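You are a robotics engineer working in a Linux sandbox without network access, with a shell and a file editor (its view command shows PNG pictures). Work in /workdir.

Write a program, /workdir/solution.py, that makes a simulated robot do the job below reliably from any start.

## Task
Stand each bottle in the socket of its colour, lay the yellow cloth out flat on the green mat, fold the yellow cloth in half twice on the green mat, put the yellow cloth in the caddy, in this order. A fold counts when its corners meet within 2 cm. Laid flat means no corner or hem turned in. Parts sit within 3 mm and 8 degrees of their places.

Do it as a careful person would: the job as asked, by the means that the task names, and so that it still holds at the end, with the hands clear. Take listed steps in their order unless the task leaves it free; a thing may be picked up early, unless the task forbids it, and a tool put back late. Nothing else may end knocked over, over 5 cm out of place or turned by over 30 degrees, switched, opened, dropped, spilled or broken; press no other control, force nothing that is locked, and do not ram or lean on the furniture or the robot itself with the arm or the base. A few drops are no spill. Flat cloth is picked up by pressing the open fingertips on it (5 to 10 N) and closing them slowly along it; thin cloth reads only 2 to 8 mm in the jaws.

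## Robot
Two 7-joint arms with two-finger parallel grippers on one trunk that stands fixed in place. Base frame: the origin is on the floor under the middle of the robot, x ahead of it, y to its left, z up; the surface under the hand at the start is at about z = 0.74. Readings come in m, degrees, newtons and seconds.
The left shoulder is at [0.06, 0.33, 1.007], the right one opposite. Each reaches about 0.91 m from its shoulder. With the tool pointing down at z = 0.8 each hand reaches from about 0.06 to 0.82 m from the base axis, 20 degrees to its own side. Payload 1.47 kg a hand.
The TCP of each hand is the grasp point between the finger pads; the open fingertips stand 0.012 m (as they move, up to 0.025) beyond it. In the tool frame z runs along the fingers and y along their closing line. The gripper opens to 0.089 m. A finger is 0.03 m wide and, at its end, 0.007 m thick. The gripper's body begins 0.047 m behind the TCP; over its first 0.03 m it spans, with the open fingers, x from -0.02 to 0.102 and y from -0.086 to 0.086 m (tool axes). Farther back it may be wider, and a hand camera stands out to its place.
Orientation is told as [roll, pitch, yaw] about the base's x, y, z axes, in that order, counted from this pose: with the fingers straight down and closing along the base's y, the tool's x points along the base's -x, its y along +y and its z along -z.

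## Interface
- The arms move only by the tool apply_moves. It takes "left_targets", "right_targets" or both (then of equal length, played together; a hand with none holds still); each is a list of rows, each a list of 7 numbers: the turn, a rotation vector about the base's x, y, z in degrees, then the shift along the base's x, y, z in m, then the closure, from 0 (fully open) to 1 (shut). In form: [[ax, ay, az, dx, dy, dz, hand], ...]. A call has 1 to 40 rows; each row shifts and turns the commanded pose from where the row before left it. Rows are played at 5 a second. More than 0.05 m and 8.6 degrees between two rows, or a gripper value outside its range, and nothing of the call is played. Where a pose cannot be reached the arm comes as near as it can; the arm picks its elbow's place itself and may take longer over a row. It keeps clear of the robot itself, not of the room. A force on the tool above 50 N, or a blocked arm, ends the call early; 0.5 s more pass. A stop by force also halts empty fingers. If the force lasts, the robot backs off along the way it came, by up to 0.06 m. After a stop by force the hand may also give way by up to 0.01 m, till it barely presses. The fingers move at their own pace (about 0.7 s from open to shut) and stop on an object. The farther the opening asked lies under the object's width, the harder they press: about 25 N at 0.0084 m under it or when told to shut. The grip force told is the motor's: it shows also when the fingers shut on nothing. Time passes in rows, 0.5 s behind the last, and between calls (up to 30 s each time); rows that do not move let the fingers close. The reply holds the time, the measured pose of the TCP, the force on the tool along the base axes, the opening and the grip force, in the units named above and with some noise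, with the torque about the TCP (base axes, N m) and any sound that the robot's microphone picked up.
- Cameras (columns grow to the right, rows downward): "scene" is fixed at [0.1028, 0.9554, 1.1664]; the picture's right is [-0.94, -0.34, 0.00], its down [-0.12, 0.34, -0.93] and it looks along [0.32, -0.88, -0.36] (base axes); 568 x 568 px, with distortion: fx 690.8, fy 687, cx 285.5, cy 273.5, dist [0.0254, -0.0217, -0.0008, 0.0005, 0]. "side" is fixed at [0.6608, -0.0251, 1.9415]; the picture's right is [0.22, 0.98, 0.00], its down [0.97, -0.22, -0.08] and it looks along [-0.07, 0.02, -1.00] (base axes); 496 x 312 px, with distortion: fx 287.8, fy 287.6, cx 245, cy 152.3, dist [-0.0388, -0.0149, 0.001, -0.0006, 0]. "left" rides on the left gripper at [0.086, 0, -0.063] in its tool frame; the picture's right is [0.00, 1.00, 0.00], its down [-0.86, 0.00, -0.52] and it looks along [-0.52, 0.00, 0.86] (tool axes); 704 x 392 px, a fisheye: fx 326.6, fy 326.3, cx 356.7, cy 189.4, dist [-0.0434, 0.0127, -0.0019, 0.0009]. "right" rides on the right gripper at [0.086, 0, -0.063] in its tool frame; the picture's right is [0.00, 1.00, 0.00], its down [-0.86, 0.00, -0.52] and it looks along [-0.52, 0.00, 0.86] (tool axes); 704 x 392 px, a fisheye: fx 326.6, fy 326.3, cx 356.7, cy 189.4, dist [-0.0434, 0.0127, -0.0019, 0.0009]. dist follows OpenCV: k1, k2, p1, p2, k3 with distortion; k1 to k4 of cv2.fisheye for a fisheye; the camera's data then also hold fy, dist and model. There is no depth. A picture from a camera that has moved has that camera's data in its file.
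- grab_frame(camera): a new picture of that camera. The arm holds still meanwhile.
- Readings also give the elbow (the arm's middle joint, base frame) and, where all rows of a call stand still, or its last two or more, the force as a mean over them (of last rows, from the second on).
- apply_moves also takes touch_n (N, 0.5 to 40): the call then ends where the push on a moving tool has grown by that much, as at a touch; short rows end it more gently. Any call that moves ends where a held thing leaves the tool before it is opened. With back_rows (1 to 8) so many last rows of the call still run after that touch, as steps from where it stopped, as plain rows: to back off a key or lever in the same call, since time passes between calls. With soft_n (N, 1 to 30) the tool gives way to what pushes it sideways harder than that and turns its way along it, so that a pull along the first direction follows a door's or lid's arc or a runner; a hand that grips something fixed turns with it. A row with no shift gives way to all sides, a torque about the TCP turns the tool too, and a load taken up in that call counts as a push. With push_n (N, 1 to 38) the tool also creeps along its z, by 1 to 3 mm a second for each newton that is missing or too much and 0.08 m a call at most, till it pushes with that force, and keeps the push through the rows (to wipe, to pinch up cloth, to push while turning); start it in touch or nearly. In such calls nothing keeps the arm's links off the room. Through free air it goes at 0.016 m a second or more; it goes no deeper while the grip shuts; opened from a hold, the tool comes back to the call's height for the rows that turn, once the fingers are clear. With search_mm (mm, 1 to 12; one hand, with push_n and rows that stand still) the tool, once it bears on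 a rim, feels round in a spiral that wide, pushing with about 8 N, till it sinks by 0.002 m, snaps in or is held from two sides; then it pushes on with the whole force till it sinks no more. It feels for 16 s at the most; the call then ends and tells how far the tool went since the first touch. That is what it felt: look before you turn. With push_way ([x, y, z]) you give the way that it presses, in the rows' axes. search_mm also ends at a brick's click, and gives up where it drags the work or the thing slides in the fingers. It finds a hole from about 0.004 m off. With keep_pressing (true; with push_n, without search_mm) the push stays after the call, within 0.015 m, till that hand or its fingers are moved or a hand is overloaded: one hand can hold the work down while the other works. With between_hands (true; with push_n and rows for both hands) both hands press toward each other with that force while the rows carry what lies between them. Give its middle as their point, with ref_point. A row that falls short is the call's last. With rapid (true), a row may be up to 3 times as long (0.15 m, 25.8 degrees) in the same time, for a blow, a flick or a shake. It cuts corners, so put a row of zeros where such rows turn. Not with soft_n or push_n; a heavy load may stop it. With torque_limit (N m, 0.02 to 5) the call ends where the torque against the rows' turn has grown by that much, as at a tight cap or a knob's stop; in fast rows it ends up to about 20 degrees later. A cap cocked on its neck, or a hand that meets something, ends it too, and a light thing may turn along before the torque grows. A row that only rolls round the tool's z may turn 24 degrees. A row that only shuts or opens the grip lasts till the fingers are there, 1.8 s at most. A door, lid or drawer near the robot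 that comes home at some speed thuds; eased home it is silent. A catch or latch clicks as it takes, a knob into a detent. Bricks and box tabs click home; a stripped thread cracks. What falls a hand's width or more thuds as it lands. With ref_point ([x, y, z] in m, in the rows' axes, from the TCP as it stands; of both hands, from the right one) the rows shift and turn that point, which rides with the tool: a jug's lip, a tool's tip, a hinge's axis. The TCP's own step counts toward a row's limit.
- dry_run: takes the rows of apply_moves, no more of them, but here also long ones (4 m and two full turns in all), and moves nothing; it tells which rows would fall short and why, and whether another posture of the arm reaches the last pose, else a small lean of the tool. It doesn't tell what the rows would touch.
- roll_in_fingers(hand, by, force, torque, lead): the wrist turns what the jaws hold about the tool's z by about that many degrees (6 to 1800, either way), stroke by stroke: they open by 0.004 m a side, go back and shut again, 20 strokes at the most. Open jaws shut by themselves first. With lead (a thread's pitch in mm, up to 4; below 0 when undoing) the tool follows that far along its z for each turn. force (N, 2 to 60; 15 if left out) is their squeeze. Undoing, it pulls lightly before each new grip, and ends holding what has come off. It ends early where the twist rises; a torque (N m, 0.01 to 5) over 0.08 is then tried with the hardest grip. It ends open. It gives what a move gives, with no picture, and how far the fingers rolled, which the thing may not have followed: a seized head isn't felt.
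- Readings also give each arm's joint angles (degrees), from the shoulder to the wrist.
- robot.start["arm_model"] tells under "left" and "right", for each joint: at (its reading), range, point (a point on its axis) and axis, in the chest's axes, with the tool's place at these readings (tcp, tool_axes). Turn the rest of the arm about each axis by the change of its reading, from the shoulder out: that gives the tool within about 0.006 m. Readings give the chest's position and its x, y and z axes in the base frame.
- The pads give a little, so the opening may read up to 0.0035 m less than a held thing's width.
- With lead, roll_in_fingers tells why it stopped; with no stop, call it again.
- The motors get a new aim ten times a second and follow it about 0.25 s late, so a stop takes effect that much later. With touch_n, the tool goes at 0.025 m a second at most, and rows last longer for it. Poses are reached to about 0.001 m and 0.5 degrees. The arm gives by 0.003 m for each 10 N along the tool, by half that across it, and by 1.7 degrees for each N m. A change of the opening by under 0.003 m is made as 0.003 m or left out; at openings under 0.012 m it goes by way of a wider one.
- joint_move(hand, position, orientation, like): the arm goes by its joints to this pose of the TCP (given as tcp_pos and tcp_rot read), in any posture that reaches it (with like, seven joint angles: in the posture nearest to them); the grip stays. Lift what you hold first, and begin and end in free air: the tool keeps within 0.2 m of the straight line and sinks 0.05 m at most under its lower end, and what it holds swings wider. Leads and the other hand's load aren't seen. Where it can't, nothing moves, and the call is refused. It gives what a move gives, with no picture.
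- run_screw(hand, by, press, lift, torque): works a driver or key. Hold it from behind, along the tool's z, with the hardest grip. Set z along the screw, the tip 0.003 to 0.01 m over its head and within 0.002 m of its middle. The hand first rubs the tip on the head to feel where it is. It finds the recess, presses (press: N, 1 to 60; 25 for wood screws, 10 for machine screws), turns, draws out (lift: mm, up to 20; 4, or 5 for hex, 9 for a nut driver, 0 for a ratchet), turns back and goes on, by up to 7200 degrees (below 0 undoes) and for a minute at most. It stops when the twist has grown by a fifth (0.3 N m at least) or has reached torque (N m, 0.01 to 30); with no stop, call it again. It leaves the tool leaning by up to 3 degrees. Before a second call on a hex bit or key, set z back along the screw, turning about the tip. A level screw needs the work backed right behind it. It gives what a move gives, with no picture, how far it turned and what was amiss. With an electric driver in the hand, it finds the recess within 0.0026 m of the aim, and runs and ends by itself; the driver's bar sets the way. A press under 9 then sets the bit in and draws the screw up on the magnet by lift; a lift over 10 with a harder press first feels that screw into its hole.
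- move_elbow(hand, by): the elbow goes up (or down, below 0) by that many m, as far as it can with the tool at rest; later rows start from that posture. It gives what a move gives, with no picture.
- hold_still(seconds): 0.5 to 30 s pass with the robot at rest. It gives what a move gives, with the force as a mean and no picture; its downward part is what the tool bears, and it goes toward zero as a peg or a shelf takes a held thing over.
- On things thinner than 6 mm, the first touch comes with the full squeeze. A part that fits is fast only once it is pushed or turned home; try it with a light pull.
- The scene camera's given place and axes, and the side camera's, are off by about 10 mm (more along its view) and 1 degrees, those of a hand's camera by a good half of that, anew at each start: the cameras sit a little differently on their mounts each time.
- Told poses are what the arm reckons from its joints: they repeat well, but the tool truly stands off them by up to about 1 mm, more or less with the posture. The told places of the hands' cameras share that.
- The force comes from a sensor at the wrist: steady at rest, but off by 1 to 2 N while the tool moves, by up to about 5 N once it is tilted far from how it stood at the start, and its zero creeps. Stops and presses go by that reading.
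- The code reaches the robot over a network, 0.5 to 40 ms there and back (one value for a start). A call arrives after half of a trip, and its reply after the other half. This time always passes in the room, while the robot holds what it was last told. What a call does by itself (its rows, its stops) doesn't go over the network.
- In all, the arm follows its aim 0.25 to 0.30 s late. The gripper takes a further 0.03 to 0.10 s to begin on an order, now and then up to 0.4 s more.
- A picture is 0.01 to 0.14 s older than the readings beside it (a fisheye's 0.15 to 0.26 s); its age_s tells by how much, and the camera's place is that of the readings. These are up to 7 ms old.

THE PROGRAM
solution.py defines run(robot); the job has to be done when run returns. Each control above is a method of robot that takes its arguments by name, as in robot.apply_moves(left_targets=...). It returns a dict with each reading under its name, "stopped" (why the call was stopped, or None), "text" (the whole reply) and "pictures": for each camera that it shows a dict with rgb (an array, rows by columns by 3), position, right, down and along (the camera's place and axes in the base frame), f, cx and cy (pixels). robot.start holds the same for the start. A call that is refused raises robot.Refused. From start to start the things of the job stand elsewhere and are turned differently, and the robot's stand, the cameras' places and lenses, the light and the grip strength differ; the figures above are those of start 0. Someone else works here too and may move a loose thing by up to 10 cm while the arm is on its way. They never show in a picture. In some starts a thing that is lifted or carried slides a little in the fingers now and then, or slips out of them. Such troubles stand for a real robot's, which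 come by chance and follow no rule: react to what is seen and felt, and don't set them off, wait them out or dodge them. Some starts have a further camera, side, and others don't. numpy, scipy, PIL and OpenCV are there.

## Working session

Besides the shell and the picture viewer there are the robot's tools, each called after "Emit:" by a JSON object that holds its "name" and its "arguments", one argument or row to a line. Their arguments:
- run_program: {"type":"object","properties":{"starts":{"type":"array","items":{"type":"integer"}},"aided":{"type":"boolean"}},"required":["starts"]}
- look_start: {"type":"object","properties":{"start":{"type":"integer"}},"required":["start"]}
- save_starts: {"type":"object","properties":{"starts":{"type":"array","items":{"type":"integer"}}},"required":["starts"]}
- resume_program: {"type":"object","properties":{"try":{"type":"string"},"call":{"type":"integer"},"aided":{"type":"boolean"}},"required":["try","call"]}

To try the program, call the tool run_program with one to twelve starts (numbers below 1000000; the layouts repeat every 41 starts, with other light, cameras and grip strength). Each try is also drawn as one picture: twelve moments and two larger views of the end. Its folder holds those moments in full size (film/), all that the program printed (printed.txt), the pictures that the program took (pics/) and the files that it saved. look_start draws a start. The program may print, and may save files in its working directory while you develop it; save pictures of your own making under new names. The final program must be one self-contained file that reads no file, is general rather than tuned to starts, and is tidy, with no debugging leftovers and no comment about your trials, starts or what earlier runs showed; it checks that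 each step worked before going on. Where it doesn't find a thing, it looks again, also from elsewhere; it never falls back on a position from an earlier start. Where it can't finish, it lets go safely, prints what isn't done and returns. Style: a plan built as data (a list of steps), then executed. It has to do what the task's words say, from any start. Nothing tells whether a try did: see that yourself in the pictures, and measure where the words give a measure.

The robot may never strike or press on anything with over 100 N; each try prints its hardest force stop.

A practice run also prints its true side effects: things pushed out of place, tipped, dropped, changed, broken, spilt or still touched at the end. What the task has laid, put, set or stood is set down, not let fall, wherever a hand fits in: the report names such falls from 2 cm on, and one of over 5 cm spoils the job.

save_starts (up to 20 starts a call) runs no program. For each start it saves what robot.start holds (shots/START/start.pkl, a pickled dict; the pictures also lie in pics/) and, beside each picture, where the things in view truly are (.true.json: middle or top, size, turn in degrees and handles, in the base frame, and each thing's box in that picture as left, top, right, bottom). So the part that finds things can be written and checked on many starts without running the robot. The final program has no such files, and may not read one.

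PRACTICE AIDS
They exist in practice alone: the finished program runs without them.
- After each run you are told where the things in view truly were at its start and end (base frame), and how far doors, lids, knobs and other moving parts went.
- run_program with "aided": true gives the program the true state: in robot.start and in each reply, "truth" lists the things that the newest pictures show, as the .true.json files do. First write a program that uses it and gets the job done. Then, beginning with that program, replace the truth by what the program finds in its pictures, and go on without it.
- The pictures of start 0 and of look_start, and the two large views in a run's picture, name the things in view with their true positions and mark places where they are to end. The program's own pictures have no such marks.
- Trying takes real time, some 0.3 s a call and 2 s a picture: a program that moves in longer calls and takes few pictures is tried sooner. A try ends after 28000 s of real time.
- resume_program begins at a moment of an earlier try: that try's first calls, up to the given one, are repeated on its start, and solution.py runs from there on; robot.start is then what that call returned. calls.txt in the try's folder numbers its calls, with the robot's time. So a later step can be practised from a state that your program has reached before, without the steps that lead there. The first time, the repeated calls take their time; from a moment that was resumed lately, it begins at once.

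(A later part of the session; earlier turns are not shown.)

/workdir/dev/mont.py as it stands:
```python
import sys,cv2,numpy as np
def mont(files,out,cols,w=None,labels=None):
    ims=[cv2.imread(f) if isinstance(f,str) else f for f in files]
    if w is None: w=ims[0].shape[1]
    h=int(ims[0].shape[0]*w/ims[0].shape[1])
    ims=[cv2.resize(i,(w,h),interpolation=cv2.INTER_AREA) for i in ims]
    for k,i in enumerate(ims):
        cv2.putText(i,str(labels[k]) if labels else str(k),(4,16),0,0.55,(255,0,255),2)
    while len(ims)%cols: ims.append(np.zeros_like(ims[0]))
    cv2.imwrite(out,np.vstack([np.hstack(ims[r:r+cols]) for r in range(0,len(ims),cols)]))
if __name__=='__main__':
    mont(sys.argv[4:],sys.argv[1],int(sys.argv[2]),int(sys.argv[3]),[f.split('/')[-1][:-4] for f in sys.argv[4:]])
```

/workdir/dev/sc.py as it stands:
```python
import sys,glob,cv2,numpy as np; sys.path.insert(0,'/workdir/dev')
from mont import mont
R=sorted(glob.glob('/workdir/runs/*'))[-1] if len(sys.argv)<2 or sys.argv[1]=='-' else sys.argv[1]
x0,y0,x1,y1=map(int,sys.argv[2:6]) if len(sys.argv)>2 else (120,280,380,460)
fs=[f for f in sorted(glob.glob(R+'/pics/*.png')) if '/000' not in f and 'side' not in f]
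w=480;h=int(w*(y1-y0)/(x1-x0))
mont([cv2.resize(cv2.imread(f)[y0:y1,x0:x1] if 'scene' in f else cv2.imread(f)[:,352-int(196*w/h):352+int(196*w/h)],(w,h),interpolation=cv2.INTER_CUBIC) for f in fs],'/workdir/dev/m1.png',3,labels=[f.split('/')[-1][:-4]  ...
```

Emit:
{"name": "resume_program", "arguments": {
  "try": "runs/029_start1",
  "call": 116,
  "aided": true
}}

```text
start 1: the program ran to its end; ended at 228 s after 15 calls; force stops 0; side effects: none; picture: runs/030_start1/film.png
truly, at the start (base frame, m): bike wash bottle middle [0.368, -0.117, 0.803], turned -110.0 degrees; wet lube bottle middle [0.36, -0.039, 0.799], turned -97.0 degrees; chain cleaner bottle middle [0.37, 0.035, 0.798], turned -84.0 degrees; dry lube bottle middle [0.472, 0.037, 0.799], turned -70.0 degrees; frame polish bottle middle [0.465, -0.035, 0.794], turned -70.0 degrees; tyre sealant bottle middle [0.474, -0.115, 0.801], turned -70.0 degrees; yellow cloth middle [0.503, 0.299, 0.76], its own corners [[0.525, 0.154, 0.741], [0.514, 0.3, 0.741], [0.388, 0.401, 0.741], [0.598, 0.312, 0.741]], 30% lying open; green mat top [0.56, 0.125, 0.74], turned -90.0 degrees; caddy top [0.425, -0.041, 0.744], turned -90.0 degrees; folded red jersey middle [0.455, -0.375, 0.771], turned -89.0 degrees; care caddy middle [0.46, -0.075, 0.755], turned -90.0 degrees; folded red jersey middle [0.465, -0.37, 0.75], turned -91.0 degrees
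truly, at the end (base frame, m): bike wash bottle middle [0.368, -0.117, 0.803], turned -110.0 degrees; wet lube bottle middle [0.36, -0.039, 0.799], turned -97.0 degrees; chain cleaner bottle middle [0.37, 0.035, 0.798], turned -84.0 degrees; dry lube bottle middle [0.472, 0.037, 0.799], turned -70.0 degrees; frame polish bottle middle [0.465, -0.035, 0.794], turned -70.0 degrees; tyre sealant bottle middle [0.474, -0.115, 0.801], turned -70.0 degrees; yellow cloth middle [0.411, 0.382, 0.745], its own corners [[0.336, 0.319, 0.774], [0.341, 0.317, 0.759], [0.343, 0.337, 0.741], [0.366, 0.364, 0.745]], 26% lying open; green mat top [0.56, 0.125, 0.74], turned -90.0 degrees; caddy top [0.425, -0.041, 0.744], turned -90.0 degrees; care caddy middle [0.46, -0.075, 0.755], turned -90.0 degrees; new bearing middle [0.588, 0.613, 0.762], turned -90.0 degrees; scrap tin middle [0.675, 0.575, 0.754], turned -90.0 degrees; red junior jersey middle [0.773, 0.35, 0.772], its own corners (two of the hem, then the upper outer ends) [[0.694, 0.345, 0.741], [0.766, 0.354, 0.741], [0.822, 0.251, 0.741], [0.718, 0.427, 0.741]], the middle of its top edge [0.857, 0.327, 0.745], 21% lying open; folded red jersey middle [0.455, -0.375, 0.771], turned -89.0 degrees; folded red jersey middle [0.465, -0.37, 0.75], turned -91.0 degrees; short black stem middle [0.78, 0.623, 0.778], turned 0.0 degrees
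n7 t211.1 r1 l[0.5119, 0.3553, 0.777] F[-0.3, 0.0, 0.4] g34.8/0 
n5 t212.7 r3 l[0.4764, 0.3547, 0.7753] F[-0.1, -0.1, 0.2] g34.8/0 
n3 t213.8 r4 l[0.483, 0.355, 0.7696] F[-0.2, 0.1, 0.4] g4.8/8 
CLOTH [[0.328, 0.384, 0.758], [0.326, 0.371, 0.75], [0.321, 0.377, 0.741], [0.334, 0.383, 0.741]] 0.25 0.763
n12 t217.0 r12 l[0.3893, 0.3554, 0.9548] F[0.1, 0.1, -0.1] g4.4/8 
CLOTH [[0.403, 0.397, 0.792], [0.415, 0.388, 0.791], [0.431, 0.39, 0.79], [0.446, 0.379, 0.802]] 0.08 0.946
n13 t220.2 r12 l[0.3806, 0.2501, 0.9551] F[-0.1, 0.2, -0.3] g4.0/7 
CLOTH [[0.349, 0.234, 0.789], [0.347, 0.251, 0.789], [0.343, 0.263, 0.784], [0.339, 0.275, 0.799]] 0.07 0.945
n7 t222.2 r7 l[0.3795, 0.3281, 0.8885] F[0.0, 0.0, -0.1] g4.0/7 
CLOTH [[0.344, 0.263, 0.741], [0.348, 0.28, 0.743], [0.344, 0.304, 0.744], [0.356, 0.33, 0.747]] 0.12 0.879
n10 t224.8 r10 l[0.3803, 0.4605, 0.7802] F[-0.1, 0.2, -0.1] g4.0/8 
n2 t225.8 r3 l[0.3802, 0.4514, 0.7844] F[0.0, 0.0, 0.1] g29.7/0 
n9 t228.1 r3 l[0.4402, 0.3697, 0.9252] F[0.0, 0.4, 0.2] g29.7/0 
CLOTH [[0.336, 0.319, 0.774], [0.341, 0.317, 0.759], [0.343, 0.337, 0.741], [0.366, 0.364, 0.745]] 0.26 0.774
CLOTH [[0.336, 0.319, 0.774], [0.341, 0.317, 0.759], [0.343, 0.337, 0.741], [0.366, 0.364, 0.745]] 0.26 0.774
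```

```bash
cd /workdir; python3 dev/sc.py - 130 240 400 440
```

```text
(no output)
```

View /workdir/dev/m1.png

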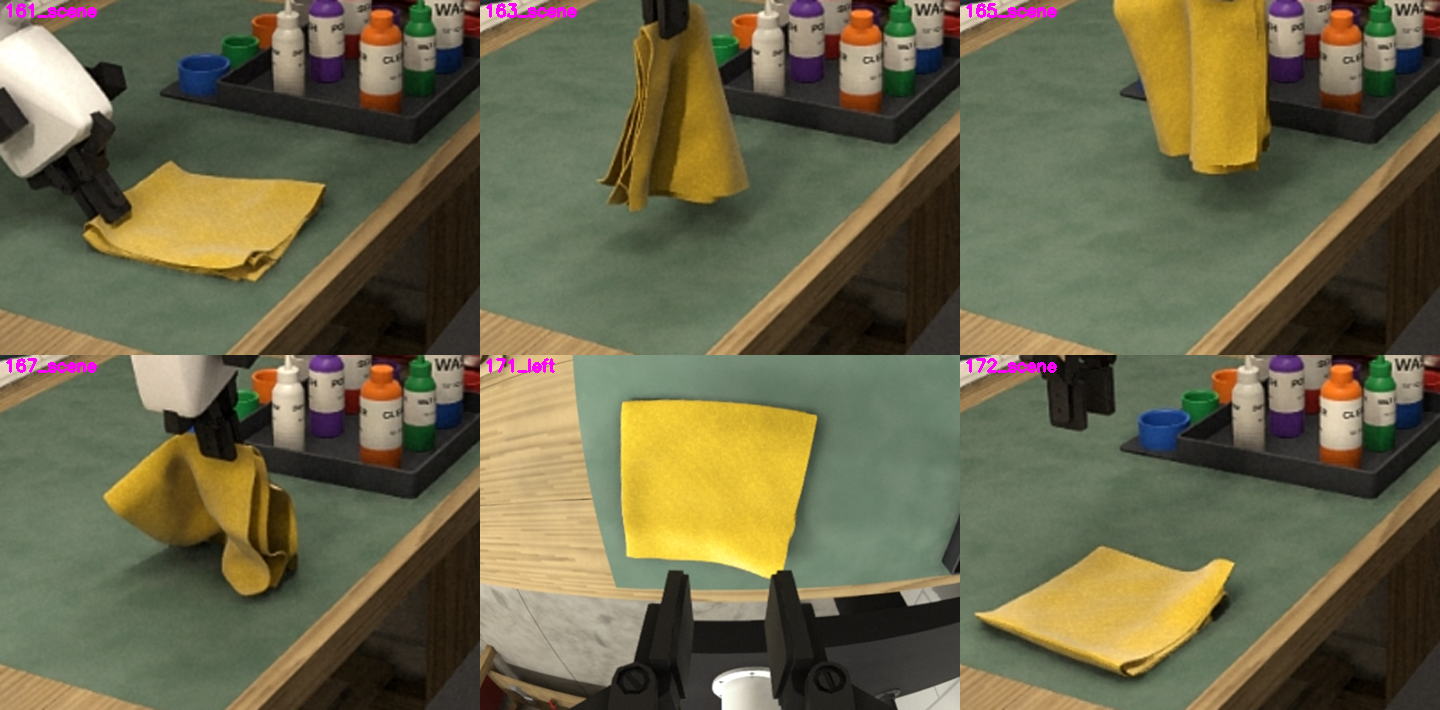

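```bash
cd /workdir; ls; ls dev runs | head -120; cat dev/base.py; cat dev/geo.py
```

```text
dev
pics
runs
shots
solution.py
start0
dev:
base.py
geo.py
last.sh
m1.png
m2.png
mont.py
sc.py
summ.py
t1.py
t10.py
t11.py
t12.py
t13.py
t14.py
t15.py
t16.py
t17.py
t18.py
t19.py
t2.py
t20.py
t21.py
t22.py
t23.py
t24.py
t3.py
t4.py
t5.py
t6.py
t7.py
t8.py
t9.py
top.py

runs:
004_start1
005_start1
006_start1
007_start1
008_start1
009_start1
010_start1
011_start1
012_start1
013_start1
014_start1
015_start1
016_start1
017_start1
018_start1
019_start1
020_start1
021_start1
022_start1
023_start1
024_start1
025_start1
026_start1
027_start1
028_start1
029_start1
030_start1
import time, pickle, os
import numpy as np, cv2
from scipy.spatial.transform import Rotation as Rot

DOWN = np.diag([-1.0, 1.0, -1.0])
def rpy_to_R(rpy): return Rot.from_euler('xyz', rpy, degrees=True).as_matrix() @ DOWN
def R_to_rpy(R): return Rot.from_matrix(R @ DOWN).as_euler('xyz', degrees=True)
def ori(yaw=0, pitch=0, roll=0): return rpy_to_R([roll, pitch, yaw])

class Bot:
    def __init__(s, robot):
        s.r = robot; s.last = robot.start; s.n = 0
        s.grip = {h: float(np.clip(1 - s.last[h+'_finger_gap']/0.089, 0, 1)) for h in ('left','right')}
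        for h in s.grip:
            if s.last[h+'_finger_force']>3: s.grip[h]=1.0
            if s.grip[h]<0.02: s.grip[h]=0.0
    def pos(s, h): return np.array(s.last[h+'_tcp_pos'])
    def R(s, h): return rpy_to_R(s.last[h+'_tcp_rot'])
    def rows(s, h, pos, R, grip, n):
        dp = (np.array(pos)-s.pos(h))/n if pos is not None else np.zeros(3)
        rv = Rot.from_matrix(R @ s.R(h).T).as_rotvec(degrees=True)/n if R is not None else np.zeros(3)
        g0 = s.grip[h]; g1 = g0 if grip is None else grip
        return [[*map(float,rv), *map(float,dp), float(g0+(g1-g0)*(i+1)/n)] for i in range(n)]
    def move(s, step=0.04, n=1, **goals):
        opts = {k: goals.pop(k) for k in list(goals) if k not in ('left','right')}
        goals = {h: (tuple(g)+(None,None))[:3] for h,g in goals.items()}
        for h,(p,R,g) in goals.items():
            if p is not None: n = max(n, int(np.ceil(np.linalg.norm(np.array(p)-s.pos(h))/step)))
            if R is not None: n = max(n, int(np.ceil(np.degrees(Rot.from_matrix(R @ s.R(h).T).magnitude())/8.0)))
        rows = {h+'_targets': s.rows(h,*g,n) for h,g in goals.items()}
        for i in range(0,n,40):
            t=time.time()
            s.last = s.r.apply_moves(**{k:v[i:i+40] for k,v in rows.items()}, **opts)
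            if s.last['stopped']: break
        for h,g in goals.items():
            if g[2] is not None: s.grip[h]=g[2]
        s.report(n,t,goals)
        return s.last
    def report(s,n,t,hands):
        L=s.last
        x=[l[:90] for l in L['text'].split('\n') if not any(l.startswith(x) for x in ('time_s','left_','right_','chest','stops so','hardest press','left joints allow','right joints allow')) and 'as was asked' not in l]
        print('n%d t%.1f r%.0f'%(n,L['time_s'],time.time()-t),*['%s%s F%s g%.1f/%.0f'%(h[0],np.round(L[h+'_tcp_pos'],4).tolist(),L[h+'_force'],L[h+'_finger_gap']*1000,L[h+'_finger_force']) for h in hands],'TOUCH' if 'as was asked' in L['text'] else '',*x)
    def snap(s, cam, name=None):
        t=time.time()
        r = s.r.grab_frame(camera=cam)
        s.n += 1
        d = dict(r); d['state']={k:v for k,v in s.last.items() if k!='pictures'}
        pickle.dump(d, open('%s.pkl'%(name or 'v%02d_%s'%(s.n,cam)),'wb'))
        s.snapr=r
        return r
    def cloth(s, r=None):
        r = r or s.snapr
        tr = r.get('truth')
        if isinstance(tr,dict): tr=tr.get('things',tr)
        for t in tr or []:
            if t['name']=='yellow cloth': return t

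SH={'left':np.array([0.06,0.33,1.007]),'right':np.array([0.06,-0.33,1.007])}
TZ=0.74
def unit(v): v=np.asarray(v,float); return v/np.linalg.norm(v)
def span(h,p,R):
    z=R[:,2]; f=np.asarray(p)-0.247*z-SH[h]
    d=unit(f)+np.array([0,0,-0.2]); u=unit(d-z*(d@z))
    return np.linalg.norm(f-0.076*u)
def tipoff(gap): return float(np.interp(gap,[0,0.02,0.045,0.0664,0.089],[0.0247,0.0252,0.0236,0.0198,0.012]))
def leaned(h,tip,yaw,off=0.025,lim=0.632,way=None):
    """pose with the fingertips at tip, leaning outward as little as the reach needs"""
    tip=np.array(tip,float)
    o=unit((tip-SH[h])*[1,1,0]) if way is None else unit([*way,0]); ax=np.cross([0,0,-1],o)
    for t in range(0,60,1):
        R=Rot.from_rotvec(ax*np.radians(t)).as_matrix()@ori(yaw)
        p=tip-off*R[:,2]
        if span(h,p,R)<lim: break
    return p,R
def path(b,goals,step=0.03,turn=7.5,**opts):
    """goals: hand -> list of (pos,R[,grip]) way points, equal in number"""
    cur={h:(b.pos(h),b.R(h),b.grip[h]) for h in goals}; rows={h:[] for h in goals}
    for i in range(len(next(iter(goals.values())))):
        n=1; d={}
        for h,w in goals.items():
            p,R=w[i][:2]; g=w[i][2] if len(w[i])>2 else cur[h][2]
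            d[h]=(np.array(p)-cur[h][0],Rot.from_matrix(R@cur[h][1].T).as_rotvec(degrees=True),cur[h][2],g)
            n=max(n,int(np.ceil(np.linalg.norm(d[h][0])/step)),int(np.ceil(np.linalg.norm(d[h][1])/turn)))
            cur[h]=(np.array(p),R,g)
        for h,(dp,rv,g0,g1) in d.items():
            rows[h]+=[[*map(float,rv/n),*map(float,dp/n),float(g0+(g1-g0)*(k+1)/n)] for k in range(n)]
    N=len(next(iter(rows.values())))
    for i in range(0,N,40):
        t=time.time()
        b.last=b.r.apply_moves(**{h+'_targets':r[i:i+40] for h,r in rows.items()},**opts)
        if b.last['stopped']: break
    for h in goals: b.grip[h]=cur[h][2]
    b.report(N,t,goals)
def pinch(b,h,xy,yaw,gap=0.04,n=6,push=7,way=None,up=0.06):
    g=1-gap/0.089
    p,R=leaned(h,[xy[0],xy[1],TZ],yaw,tipoff(gap),way=way)
    low=0.015*abs(R[2,0])+(gap/2+0.007)*abs(R[2,1])
    p=p+[0,0,low]
    path(b,{h:[(p+[0,0,up],R,g),(p+[0,0,0.008],R,g)]},step=0.04)
    b.move(**{h:(p-[0,0,0.01],R)},step=0.004,touch_n=3)
    b.move(**{h:(None,None,None)},n=2,push_n=push,push_way=[0,0,-1])
    b.move(**{h:(None,None,1.0)},n=n,push_n=push,push_way=[0,0,-1])
def oc(b,cam='side'):
    b.snap(cam); c=b.cloth()
    if c: print('CLOTH',c['own_corners'],c['lies_open'],c['top_z']); return np.array(c['own_corners'])
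def ang(v): return float(np.degrees(np.arctan2(v[1],v[0])))
def pinch2(b,P,yaw,gap=0.035,n=8,push=7,up=0.07):
    g=1-gap/0.089; pr={}
    for h in P:
        p,R=leaned(h,[P[h][0],P[h][1],TZ],yaw[h],tipoff(gap))
        low=0.015*abs(R[2,0])+(gap/2+0.007)*abs(R[2,1]); pr[h]=(p+[0,0,low],R)
    path(b,{h:[(p+[0,0,up],R,g),(p+[0,0,0.008],R,g)] for h,(p,R) in pr.items()},step=0.04)
    for h,(p,R) in pr.items():
        b.move(**{h:(p-[0,0,0.01],R)},step=0.004,touch_n=3)
        b.move(**{h:(None,None,None)},n=2,push_n=push,push_way=[0,0,-1])
        b.move(**{h:(None,None,1.0)},n=n,push_n=push,push_way=[0,0,-1])
def closerows(b,h,gap,rate=0.004,push=7):
    gs=list(np.arange(gap-rate,0.011,-rate))+[0.0]
    rows=[[0,0,0,0,0,0,float(1-g/0.089)] for g in gs]
    t=time.time()
    b.last=b.r.apply_moves(**{h+'_targets':rows},push_n=push,push_way=[0,0,-1]); b.grip[h]=1.0
    b.report(len(rows),t,[h])
def pinch3(b,P,yaw,gap=0.045,push=7,up=0.05,rate=0.004,tilt=None):
    g=1-gap/0.089; pr={}
    for h in P:
        p,R=leaned(h,[P[h][0],P[h][1],TZ],yaw[h],tipoff(gap))
        if tilt is not None: 
            R=Rot.from_rotvec(tilt[h]).as_matrix()@R; p=np.array([P[h][0],P[h][1],TZ])-tipoff(gap)*R[:,2]
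        low=0.015*abs(R[2,0])+(gap/2+0.007)*abs(R[2,1]); pr[h]=(p+[0,0,low],R)
    path(b,{h:[(p+[0,0,up],R,g),(p+[0,0,0.008],R,g)] for h,(p,R) in pr.items()},step=0.04)
    for h,(p,R) in pr.items():
        b.move(**{h:(p-[0,0,0.01],R)},step=0.004,touch_n=3)
        b.move(**{h:(None,None,None)},n=2,push_n=push,push_way=[0,0,-1])
        print('   moment',b.last[h+'_moment'])
        closerows(b,h,gap,rate,push)
def rot(axis,deg): return Rot.from_rotvec(unit(axis)*np.radians(deg)).as_matrix()
def tip_pose(tip,R,off=0.025): return (np.array(tip,float)-off*R[:,2],R)
def raw(b,rows,**opts):
    t=time.time(); b.last=b.r.apply_moves(**{h+'_targets':[[*map(float,r),b.grip[h]] for r in v] for h,v in rows.items()},**opts); b.report(len(next(iter(rows.values()))),t,rows)
def reachify(h,tip,R0,off=0.025,lim=0.632):
    tip=np.array(tip,float)
    o=unit((tip-SH[h])*[1,1,0]); ax=np.cross([0,0,-1],o)
    for t in range(0,70,1):
        R=Rot.from_rotvec(ax*np.radians(t)).as_matrix()@R0
        p=tip-off*R[:,2]
        if span(h,p,R)<lim: break
    return p,R
def tip(b,h): return b.pos(h)+0.025*b.R(h)[:,2]
def lean(way,deg): return rot(np.cross([0,0,-1],[way[0],way[1],0]),deg)
def closerows(b,h,gap,rate=0.004,push=7,shift=(0,0,0)):
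    gs=list(np.arange(gap-rate,0.011,-rate))+[0.0]
    rows=[]; g0=gap
    for g in gs:
        rows.append([0,0,0,*map(float,np.array(shift)*(g0-g)/gap),float(1-g/0.089)]); g0=g
    t=time.time()
    b.last=b.r.apply_moves(**{h+'_targets':rows},push_n=push,push_way=[0,0,-1]); b.grip[h]=1.0
    b.report(len(rows),t,[h])
def pinch4(b,P,yaw,gap=0.045,push=7,up=0.05,rate=0.004,shift=None,pre=None):
    g=1-gap/0.089; pr={}
    for h in P:
        R=ori(yaw[h]) if pre is None else pre[h]@ori(yaw[h])
        p,R=reachify(h,[P[h][0],P[h][1],TZ],R,tipoff(gap))
        low=0.015*abs(R[2,0])+(gap/2+0.007)*abs(R[2,1]); pr[h]=(p+[0,0,low],R)
        print('   lean',h,np.round(R[2],2))
    path(b,{h:[(p+[0,0,up],R,g),(p+[0,0,0.012],R,g)] for h,(p,R) in pr.items()},step=0.04)
    for h,(p,R) in pr.items():
        b.move(**{h:(p-[0,0,0.01],R)},step=0.004,touch_n=3)
        b.move(**{h:(None,None,None)},n=2,push_n=push,push_way=[0,0,-1])
        print('   moment',b.last[h+'_moment'])
        closerows(b,h,gap,rate,push,(0,0,0) if shift is None else [*shift[h],0])
def scoop(b,h,edge,u,depth=0.032,gap=0.045,dz=0.003,push=7,yaw=None,rate=0.004,keep=1.0,maxt=20):
    """edge: xy on the cloth's edge; u: inward direction; inner finger stays put"""
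    u3=np.array([u[0],u[1],0.]); edge=np.array([edge[0],edge[1],TZ])
    def pose(g,inner):
        t=min(np.degrees(np.arcsin(min(1,dz/max(g,1e-3)))),maxt)
        R=lean(u,t)@ori(yaw); y=R[:,1]*np.sign(R[:,1]@u3)
        return inner-y*g/2-tipoff(g)*R[:,2],R
    inner=edge+depth*u3+[0,0,dz]
    p,R=pose(gap,inner); g=1-gap/0.089
    path(b,{h:[(p+[0,0,0.05],R,g),(p+[0,0,0.014],R,g)]},step=0.04)
    b.move(**{h:(p-[0,0,0.01],R)},step=0.004,touch_n=3)
    b.move(**{h:(None,None,None)},n=2,push_n=push,push_way=[0,0,-1])
    print('   moment',b.last[h+'_moment'],'z',b.pos(h)[2]-p[2])
    rows=[]
    for g in list(np.arange(gap-rate,0.011,-rate))+[0.0]:
        p1,R1=pose(max(g,0.006),inner-(1-keep)*u3*(gap-g)/2)
        d=p1-p; d[2]=0
        rows.append([*map(float,Rot.from_matrix(R1@R.T).as_rotvec(degrees=True)),*map(float,d),float(1-g/0.089)]); p,R=p1,R1
    t=time.time(); b.last=b.r.apply_moves(**{h+'_targets':rows},push_n=push,push_way=[0,0,-1]); b.grip[h]=1.0
    b.report(len(rows),t,[h]); print('   moment',b.last[h+'_moment'])
def pinch5(b,P,yaw,gap=0.05,push=8,up=0.05,rate=0.004):
    """both hands close together"""
    g=1-gap/0.089; pr={}
    for h in P:
        p,R=reachify(h,[P[h][0],P[h][1],TZ],ori(yaw[h]),tipoff(gap))
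        low=0.015*abs(R[2,0])+(gap/2+0.007)*abs(R[2,1]); pr[h]=(p+[0,0,low],R)
        print('   lean',h,np.round(R[2],2))
    path(b,{h:[(p+[0,0,up],R,g),(p+[0,0,0.014],R,g)] for h,(p,R) in pr.items()},step=0.04)
    for h,(p,R) in pr.items():
        b.move(**{h:(p-[0,0,0.01],R)},step=0.004,touch_n=3)
    b.move(**{h:(None,None,None) for h in P},n=2,push_n=push,push_way=[0,0,-1])
    print('   moment',*[b.last[h+'_moment'] for h in P])
    rows=[[0,0,0,0,0,0,float(1-g/0.089)] for g in list(np.arange(gap-rate,0.011,-rate))+[0.0]]
    t=time.time()
    b.last=b.r.apply_moves(**{h+'_targets':rows for h in P},push_n=push,push_way=[0,0,-1])
    for h in P: b.grip[h]=1.0
    b.report(len(rows),t,P)
def unpinch(b,h,gap,push=5,rate=0.006):
    b.move(**{h:(b.pos(h)-[0,0,0.03],None)},step=0.004,touch_n=2)
    b.move(**{h:(None,None,None)},n=2,push_n=push,push_way=[0,0,-1])
    rows=[[0,0,0,0,0,0,float(1-g/0.089)] for g in np.arange(0.014,gap+1e-4,rate)]
    t=time.time(); b.last=b.r.apply_moves(**{h+'_targets':rows},push_n=push,push_way=[0,0,-1]); b.grip[h]=rows[-1][-1]
    b.report(len(rows),t,[h])
import numpy as np, cv2, pickle, json
from scipy.spatial.transform import Rotation as Rot
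class View:
    def __init__(s,p):
        s.rgb=p['rgb']; s.c=np.array(p['position'],float)
        R=np.array([p['right'],p['down'],p['along']],float).T
        u,_,vt=np.linalg.svd(R); s.R=u@vt
        s.K=np.array([[p['f'],0,p['cx']],[0,p.get('fy',p['f']),p['cy']],[0,0,1]]); s.D=np.array(p['dist'],float); s.fish=p['model']=='fisheye'
    def project(s,P):
        q=(np.asarray(P,float).reshape(-1,3)-s.c)@s.R
        if s.fish:
            r=np.hypot(q[:,0],q[:,1])+1e-12; t=np.arctan2(r,q[:,2]); k=s.D
            d=t*(1+k[0]*t**2+k[1]*t**4+k[2]*t**6+k[3]*t**8)/r
            return np.c_[s.K[0,0]*q[:,0]*d+s.K[0,2],s.K[1,1]*q[:,1]*d+s.K[1,2]]
        return cv2.projectPoints(q,np.zeros(3),np.zeros(3),s.K,s.D)[0].reshape(-1,2)
    def rays(s,uv):
        uv=np.asarray(uv,float).reshape(-1,1,2)
        n=(cv2.fisheye.undistortPoints(uv,s.K,s.D) if s.fish else cv2.undistortPoints(uv,s.K,s.D)).reshape(-1,2)
        d=np.c_[n,np.ones(len(n))]@s.R.T
        return d/np.linalg.norm(d,axis=1)[:,None]
    def hit(s,uv,z):
        d=s.rays(uv); return s.c+d*((z-s.c[2])/d[:,2])[:,None]
    def warp(s,o,u,v,nu,nv):
        a,b=np.meshgrid(np.arange(nu),np.arange(nv))
        P=np.array(o)+a[...,None]*np.array(u)+b[...,None]*np.array(v)
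        m=s.project(P).astype(np.float32).reshape(nv,nu,2)
        return cv2.remap(s.rgb,m[...,0],m[...,1],cv2.INTER_CUBIC)
def load(png):
    p=json.load(open(png[:-4]+'.json')); p['rgb']=cv2.imread(png)[...,::-1].copy(); return View(p)
```

```bash
cd /workdir; for f in t11 t12 t18 t19 t20 t23 t24; do echo "#### $f"; cat dev/$f.py; done; cat dev/last.sh dev/sc.py dev/mont.py dev/top.py
```

```text
#### t11
def run(robot):
    b=Bot(robot)
    A=np.array([0.476,0.143]); B=np.array([0.591,0.435]); e=unit(B-A); nn=np.array([-e[1],e[0]])
    a=ang(e)
    path(b,{'right':[leaned('right',[0.45,0.17,0.9],a-180-45)],'left':[leaned('left',[0.55,0.43,0.9],a+45)]},step=0.045)
    pinch3(b,{'right':A+0.016*unit(e+nn),'left':B+0.016*unit(nn-e)},{'right':a-180-45,'left':a+45},0.045)
    b.snap('left'); b.snap('right')
    d=np.linalg.norm(B-A)-0.045; y=0.18
    def both(pts,**k):
        path(b,{'right':[tip_pose([x,y,z],rot([1,0,0],r)@ori(-w)) for x,z,w,r in pts],'left':[tip_pose([x,y+d,z],rot([1,0,0],-r)@ori(w)) for x,z,w,r in pts]},**k)
        if b.last['stopped']: raise SystemExit
    both([(0.45,0.9,110,10),(0.45,1.09,90,28)],step=0.04)
    oc(b,'scene')
    if min(b.last['left_finger_gap'],b.last['right_finger_gap'])<0.0003: return
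    robot.hold_still(seconds=3)
    oc(b,'scene')
    sh=[[0,0,0,0.05,0,0],[0,0,0,-0.1,0,0],[0,0,0,0.1,0,0],[0,0,0,-0.1,0,0],[0,0,0,0.05,0,0],[0,0,0,0,0,0]]
    raw(b,{'left':sh,'right':sh},rapid=True)
    oc(b,'scene')
    robot.hold_still(seconds=2)
    oc(b,'scene')
#### t12
def run(robot):
    b=Bot(robot)
    b.move(left=(b.pos('left')+[0,0.06,0],None),step=0.005,touch_n=2)
    d=tip(b,'left')[1]-tip(b,'right')[1]; print('d',d); y=0.18
    oc(b,'scene')
    d-=0.008
    def both(pts,**k):
        path(b,{'right':[reachify('right',[x,y,z],rot([0,1,0],s)@rot([1,0,0],r)@ori(-w)) for x,z,w,r,s in pts],'left':[reachify('left',[x,y+d,z],rot([0,1,0],s)@rot([1,0,0],-r)@ori(w)) for x,z,w,r,s in pts]},**k)
        if b.last['stopped']: raise SystemExit
    both([(0.24,1.09,90,28,0),(0.24,0.95,90,28,0)],step=0.04)
    oc(b,'scene')
    both([(0.36,0.85,110,20,5)],step=0.03)
    oc(b,'scene')
    both([(0.50,0.79,130,15,15),(0.59,0.757,135,15,15)],step=0.03)
    oc(b,'scene'); b.snap('left'); b.snap('right')
    b.move(left=(None,None,0.8),right=(None,None,0.8),n=2)
    b.snap('left'); b.snap('right')
    path(b,{'right':[(b.pos('right')+[0.03,-0.03,0],b.R('right')),(b.pos('right')+[0.03,-0.03,0.08],b.R('right')),leaned('right',[0.45,-0.05,0.98],-90)],'left':[(b.pos('left')+[0.03,0.03,0],b.R('left')),(b.pos('left')+[0.03,0.03,0.08],b.R('left')),leaned('left',[0.48,0.36,1.05],90)]},step=0.03)
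    oc(b,'left'); oc(b,'side')
#### t18
def iron(b,h,C,u,yaw,press,z=0.0035):
    R=ori(yaw); P=lambda s,z: tip_pose([*(C+s*u),TZ+z],R,0.0247)
    path(b,{h:[(*P(0.04,0.03),1.0),P(0.04,z+0.002)]},step=0.04)
    path(b,{h:[P(0.035,z),P(0.014 if press else -0.015,z)]},step=0.006)
    if press:
        b.move(**{h:(None,None,None)},n=8,push_n=press,push_way=[0,0,-1])
    path(b,{h:[P(0.01 if press else -0.015,0.06)]},step=0.02)
    oc(b,'scene')
    b.r.hold_still(seconds=2)
    oc(b,'scene')
def run(robot):
    b=Bot(robot); h='left'
    C=np.array([0.300,0.472]); u=unit([1,-1])
    iron(b,h,C,u,225,0)
    iron(b,h,C,u,225,10)
    iron(b,h,np.array([0.618,0.167]),unit([-1,1]),225,10)
#### t19
def run(robot):
    b=Bot(robot)
    NR=np.array([0.313,0.153]); FR=np.array([0.620,0.168]); FL=np.array([0.617,0.475]); NL=np.array([0.305,0.468])
    MR=(NR+FR)/2; ML=(NL+FL)/2; e=unit(ML-MR); a=ang(e)
    path(b,{'left':[leaned('left',[0.46,0.45,0.88],90)]},step=0.045)
    path(b,{'right':[leaned('right',[0.46,0.18,0.9],-90)]},step=0.045)
    pinch5(b,{'right':MR+0.025*e,'left':ML-0.025*e},{'right':a-180,'left':a},0.05)
    oc(b,'scene')
    d=np.linalg.norm(tip(b,'left')[:2]-tip(b,'right')[:2])-0.002; y=0.185
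    def both(pts,**k):
        path(b,{'right':[reachify('right',[x,y,TZ+z],rot([0,1,0],s)@ori(-90)) for x,z,s in pts],'left':[reachify('left',[x,y+d,TZ+z],rot([0,1,0],s)@ori(90)) for x,z,s in pts]},**k)
        if b.last['stopped']: raise SystemExit
    both([(0.465,0.16,0)],step=0.025)
    oc(b,'scene')
    both([(0.24,0.16,0),(0.24,0.06,0)],step=0.035)
    oc(b,'scene')
    both([(0.30,0.04,20),(0.36,0.025,35),(0.47,0.015,40)],step=0.025)
    oc(b,'scene')
    ys={h:b.R(h)[:,1]*np.sign(b.R(h)[2,1]) for h in ('left','right')}
    b.move(**{h:(b.pos(h)+ys[h]*0.012,None,1-0.024/0.089) for h in ys},n=2)
    path(b,{'right':[(b.pos('right')+[0.035,0,0.005],b.R('right')),(b.pos('right')+[0.035,0,0.08],b.R('right')),leaned('right',[0.45,-0.05,0.98],-90)],'left':[(b.pos('left')+[0.035,0,0.005],b.R('left')),(b.pos('left')+[0.035,0,0.08],b.R('left')),leaned('left',[0.42,0.32,0.95],180)]},step=0.03)
    oc(b,'left'); oc(b,'scene')
#### t20
def run(robot):
    b=Bot(robot); h='left'; gap=0.055
    pinch5(b,{h:[0.41,0.311]},{h:180},gap,push=8)
    oc(b,'scene')
    def go(pts,**k):
        path(b,{'left':[reachify('left',[x,y,TZ+z],rot([0,1,0],s)@ori(w)) for x,y,z,w,s in pts]},**k)
        if b.last['stopped']: raise SystemExit
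    go([(0.41,0.311,0.17,180,0)],step=0.02)
    oc(b,'scene')
    go([(0.24,0.31,0.17,90,0),(0.24,0.31,0.06,90,0)],step=0.025)
    oc(b,'scene')
    go([(0.30,0.31,0.04,90,20),(0.36,0.31,0.025,90,35)],step=0.02)
    oc(b,'scene')
    go([(0.48,0.31,0.017,90,40)],step=0.02)
    oc(b,'scene')
    R=b.R(h); y=R[:,1]*np.sign(R[2,1])
    b.move(left=(b.pos(h)+y*0.015,None,1-0.03/0.089),n=2)
    path(b,{'left':[(b.pos('left')+[0.035,0,0.005],R),(b.pos('left')+[0.035,0,0.08],R),leaned('left',[0.42,0.31,0.90],180)]},step=0.03)
    oc(b,'left'); oc(b,'scene')
#### t23
def run(robot):
    b=Bot(robot); h='left'
    def P(x,y,z,w,s,off=0.025): return reachify('left',[x,y,TZ+z],rot([0,1,0],s)@ori(w),off)
    def go(pts,**k):
        path(b,{'left':[P(*p) for p in pts]},**k)
        if b.last['stopped']: raise SystemExit
    go([(0.47,0.31,0.014,90,10),(0.475,0.31,0.008,90,-10)],step=0.02)
    oc(b,'scene')
    b.move(left=(None,None,1-0.05/0.089),n=2)
    go([(0.475,0.31,0.10,90,0)],step=0.03)
    oc(b,'scene')
    s=40; gap=0.035; R=rot([0,1,0],s)@ori(90); y=R[:,1]*np.sign(R[2,1])
    def low(x,z,g): return (np.array([x,0.31,TZ+z])+y*g/2-tipoff(g)*R[:,2],R,1-g/0.089)
    path(b,{h:[low(0.515,0.03,gap),low(0.51,0.007,gap)]},step=0.03)
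    path(b,{h:[low(0.478,0.006,gap)]},step=0.008)
    oc(b,'scene'); b.snap(h)
    path(b,{h:[(low(0.477,0.012,0.004)[0],R,1.0)]},step=0.004)
    oc(b,'scene'); b.snap(h)
    go([(0.44,0.315,0.06,90,25),(0.39,0.315,0.17,90,0)],step=0.02)
    oc(b,'scene')
    go([(0.42,0.25,0.17,180,0)],step=0.025)
    oc(b,'scene')
#### t24
Y=0.355
def run(robot):
    b=Bot(robot); h='left'
    def P(x,y,z,w,s,off=0.025): return reachify('left',[x,y,TZ+z],rot([0,0,1],w-90)@rot([0,1,0],s)@ori(90),off)
    def go(pts,**k):
        path(b,{'left':[P(*p) for p in pts]},**k)
        if b.last['stopped']: raise SystemExit
    s=40; gap=0.035; R=rot([0,1,0],s)@ori(90); y=R[:,1]*np.sign(R[2,1])
    def low(x,z,g): return (np.array([x,Y,TZ+z])+y*g/2-tipoff(g)*R[:,2],R,1-g/0.089)
    path(b,{h:[low(0.515,0.03,gap),low(0.51,0.007,gap)]},step=0.03)
    path(b,{h:[low(0.474,0.005,gap)]},step=0.008)
    path(b,{h:[(low(0.468,0.009,0.004)[0],R,1.0)]},step=0.004)
    oc(b,'scene')
    go([(0.44,Y,0.06,90,25),(0.39,Y,0.19,90,0)],step=0.02)
    oc(b,'scene')
    go([(0.38,0.25,0.19,180,0)],step=0.025)
    oc(b,'scene')
    go([(0.38,0.25,0.165,180,10),(0.38,0.32,0.125,180,20)],step=0.02)
    oc(b,'scene')
    go([(0.38,0.42,0.05,180,25),(0.38,0.45,0.018,180,25)],step=0.02)
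    R=b.R(h); y=R[:,1]*np.sign(R[2,1])
    b.move(left=(b.pos(h)+y*0.01,None,1-0.03/0.089),n=2)
    path(b,{'left':[(b.pos('left')+[0,0.02,0.03],R),(b.pos('left')+[0,0.02,0.08],R),leaned('left',[0.44,0.37,0.90],180)]},step=0.03)
    oc(b,'left'); oc(b,'scene')
#!/bin/bash
# montage of a run's own pictures: last.sh [run] [cols] [first] [count]
R=${1:-$(ls -d /workdir/runs/* | tail -1)}; [ "$R" = "-" ] && R=$(ls -d /workdir/runs/* | tail -1); cols=${2:-3}
cd /workdir; python3 - <<P
import sys,glob,cv2,numpy as np; sys.path.insert(0,'dev')
from mont import mont
fs=[f for f in sorted(glob.glob('$R/pics/*.png')) if not f.split('/')[-1].startswith('000')]
a=${3:-0}; fs=fs[a:]; fs=fs[:${4:-100}]
ims=[]
for f in fs:
    i=cv2.imread(f)
    if 'scene' in f and 'start1' in f.split('/')[-3][-6:]: i=i[225:455,20:430]
    s=min(480/i.shape[1],270/i.shape[0]); i=cv2.resize(i,None,fx=s,fy=s,interpolation=cv2.INTER_AREA); o=np.zeros((270,480,3),np.uint8); o[:i.shape[0],:i.shape[1]]=i[:270,:480]; ims.append(o)
mont(ims,'dev/m1.png',$cols,labels=[f.split('/')[-1][:-4] for f in fs])
P
import sys,glob,cv2,numpy as np; sys.path.insert(0,'/workdir/dev')
from mont import mont
R=sorted(glob.glob('/workdir/runs/*'))[-1] if len(sys.argv)<2 or sys.argv[1]=='-' else sys.argv[1]
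x0,y0,x1,y1=map(int,sys.argv[2:6]) if len(sys.argv)>2 else (120,280,380,460)
fs=[f for f in sorted(glob.glob(R+'/pics/*.png')) if '/000' not in f and 'side' not in f]
w=480;h=int(w*(y1-y0)/(x1-x0))
mont([cv2.resize(cv2.imread(f)[y0:y1,x0:x1] if 'scene' in f else cv2.imread(f)[:,352-int(196*w/h):352+int(196*w/h)],(w,h),interpolation=cv2.INTER_CUBIC) for f in fs],'/workdir/dev/m1.png',3,labels=[f.split('/')[-1][:-4] for f in fs])
import sys,cv2,numpy as np
def mont(files,out,cols,w=None,labels=None):
    ims=[cv2.imread(f) if isinstance(f,str) else f for f in files]
    if w is None: w=ims[0].shape[1]
    h=int(ims[0].shape[0]*w/ims[0].shape[1])
    ims=[cv2.resize(i,(w,h),interpolation=cv2.INTER_AREA) for i in ims]
    for k,i in enumerate(ims):
        cv2.putText(i,str(labels[k]) if labels else str(k),(4,16),0,0.55,(255,0,255),2)
    while len(ims)%cols: ims.append(np.zeros_like(ims[0]))
    cv2.imwrite(out,np.vstack([np.hstack(ims[r:r+cols]) for r in range(0,len(ims),cols)]))
if __name__=='__main__':
    mont(sys.argv[4:],sys.argv[1],int(sys.argv[2]),int(sys.argv[3]),[f.split('/')[-1][:-4] for f in sys.argv[4:]])
import sys; sys.path.insert(0,'/workdir/dev')
from geo import *; from mont import mont
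def top(png,x0=0.22,x1=0.72,y0=0.1,y1=0.7,res=0.001,z=0.741,grid=True):
    v=load(png); im=v.warp([x0,y0,z],[0,res,0],[res,0,0],int((y1-y0)/res),int((x1-x0)/res))[...,::-1].copy()
    if grid:
        for x in np.arange(np.ceil(x0*10)/10,x1,0.1):
            for y in np.arange(np.ceil(y0*10)/10,y1,0.1):
                p=(int((y-y0)/res),int((x-x0)/res)); cv2.drawMarker(im,p,(255,0,0),0,7); cv2.putText(im,'%.1f,%.1f'%(x,y),p,0,0.3,(255,255,255))
    return im
if __name__=='__main__':
    mont([top(f) for f in sys.argv[2:]],'/workdir/dev/m2.png',int(sys.argv[1]),labels=[f.split('/')[-1][:-4] for f in sys.argv[2:]])
```

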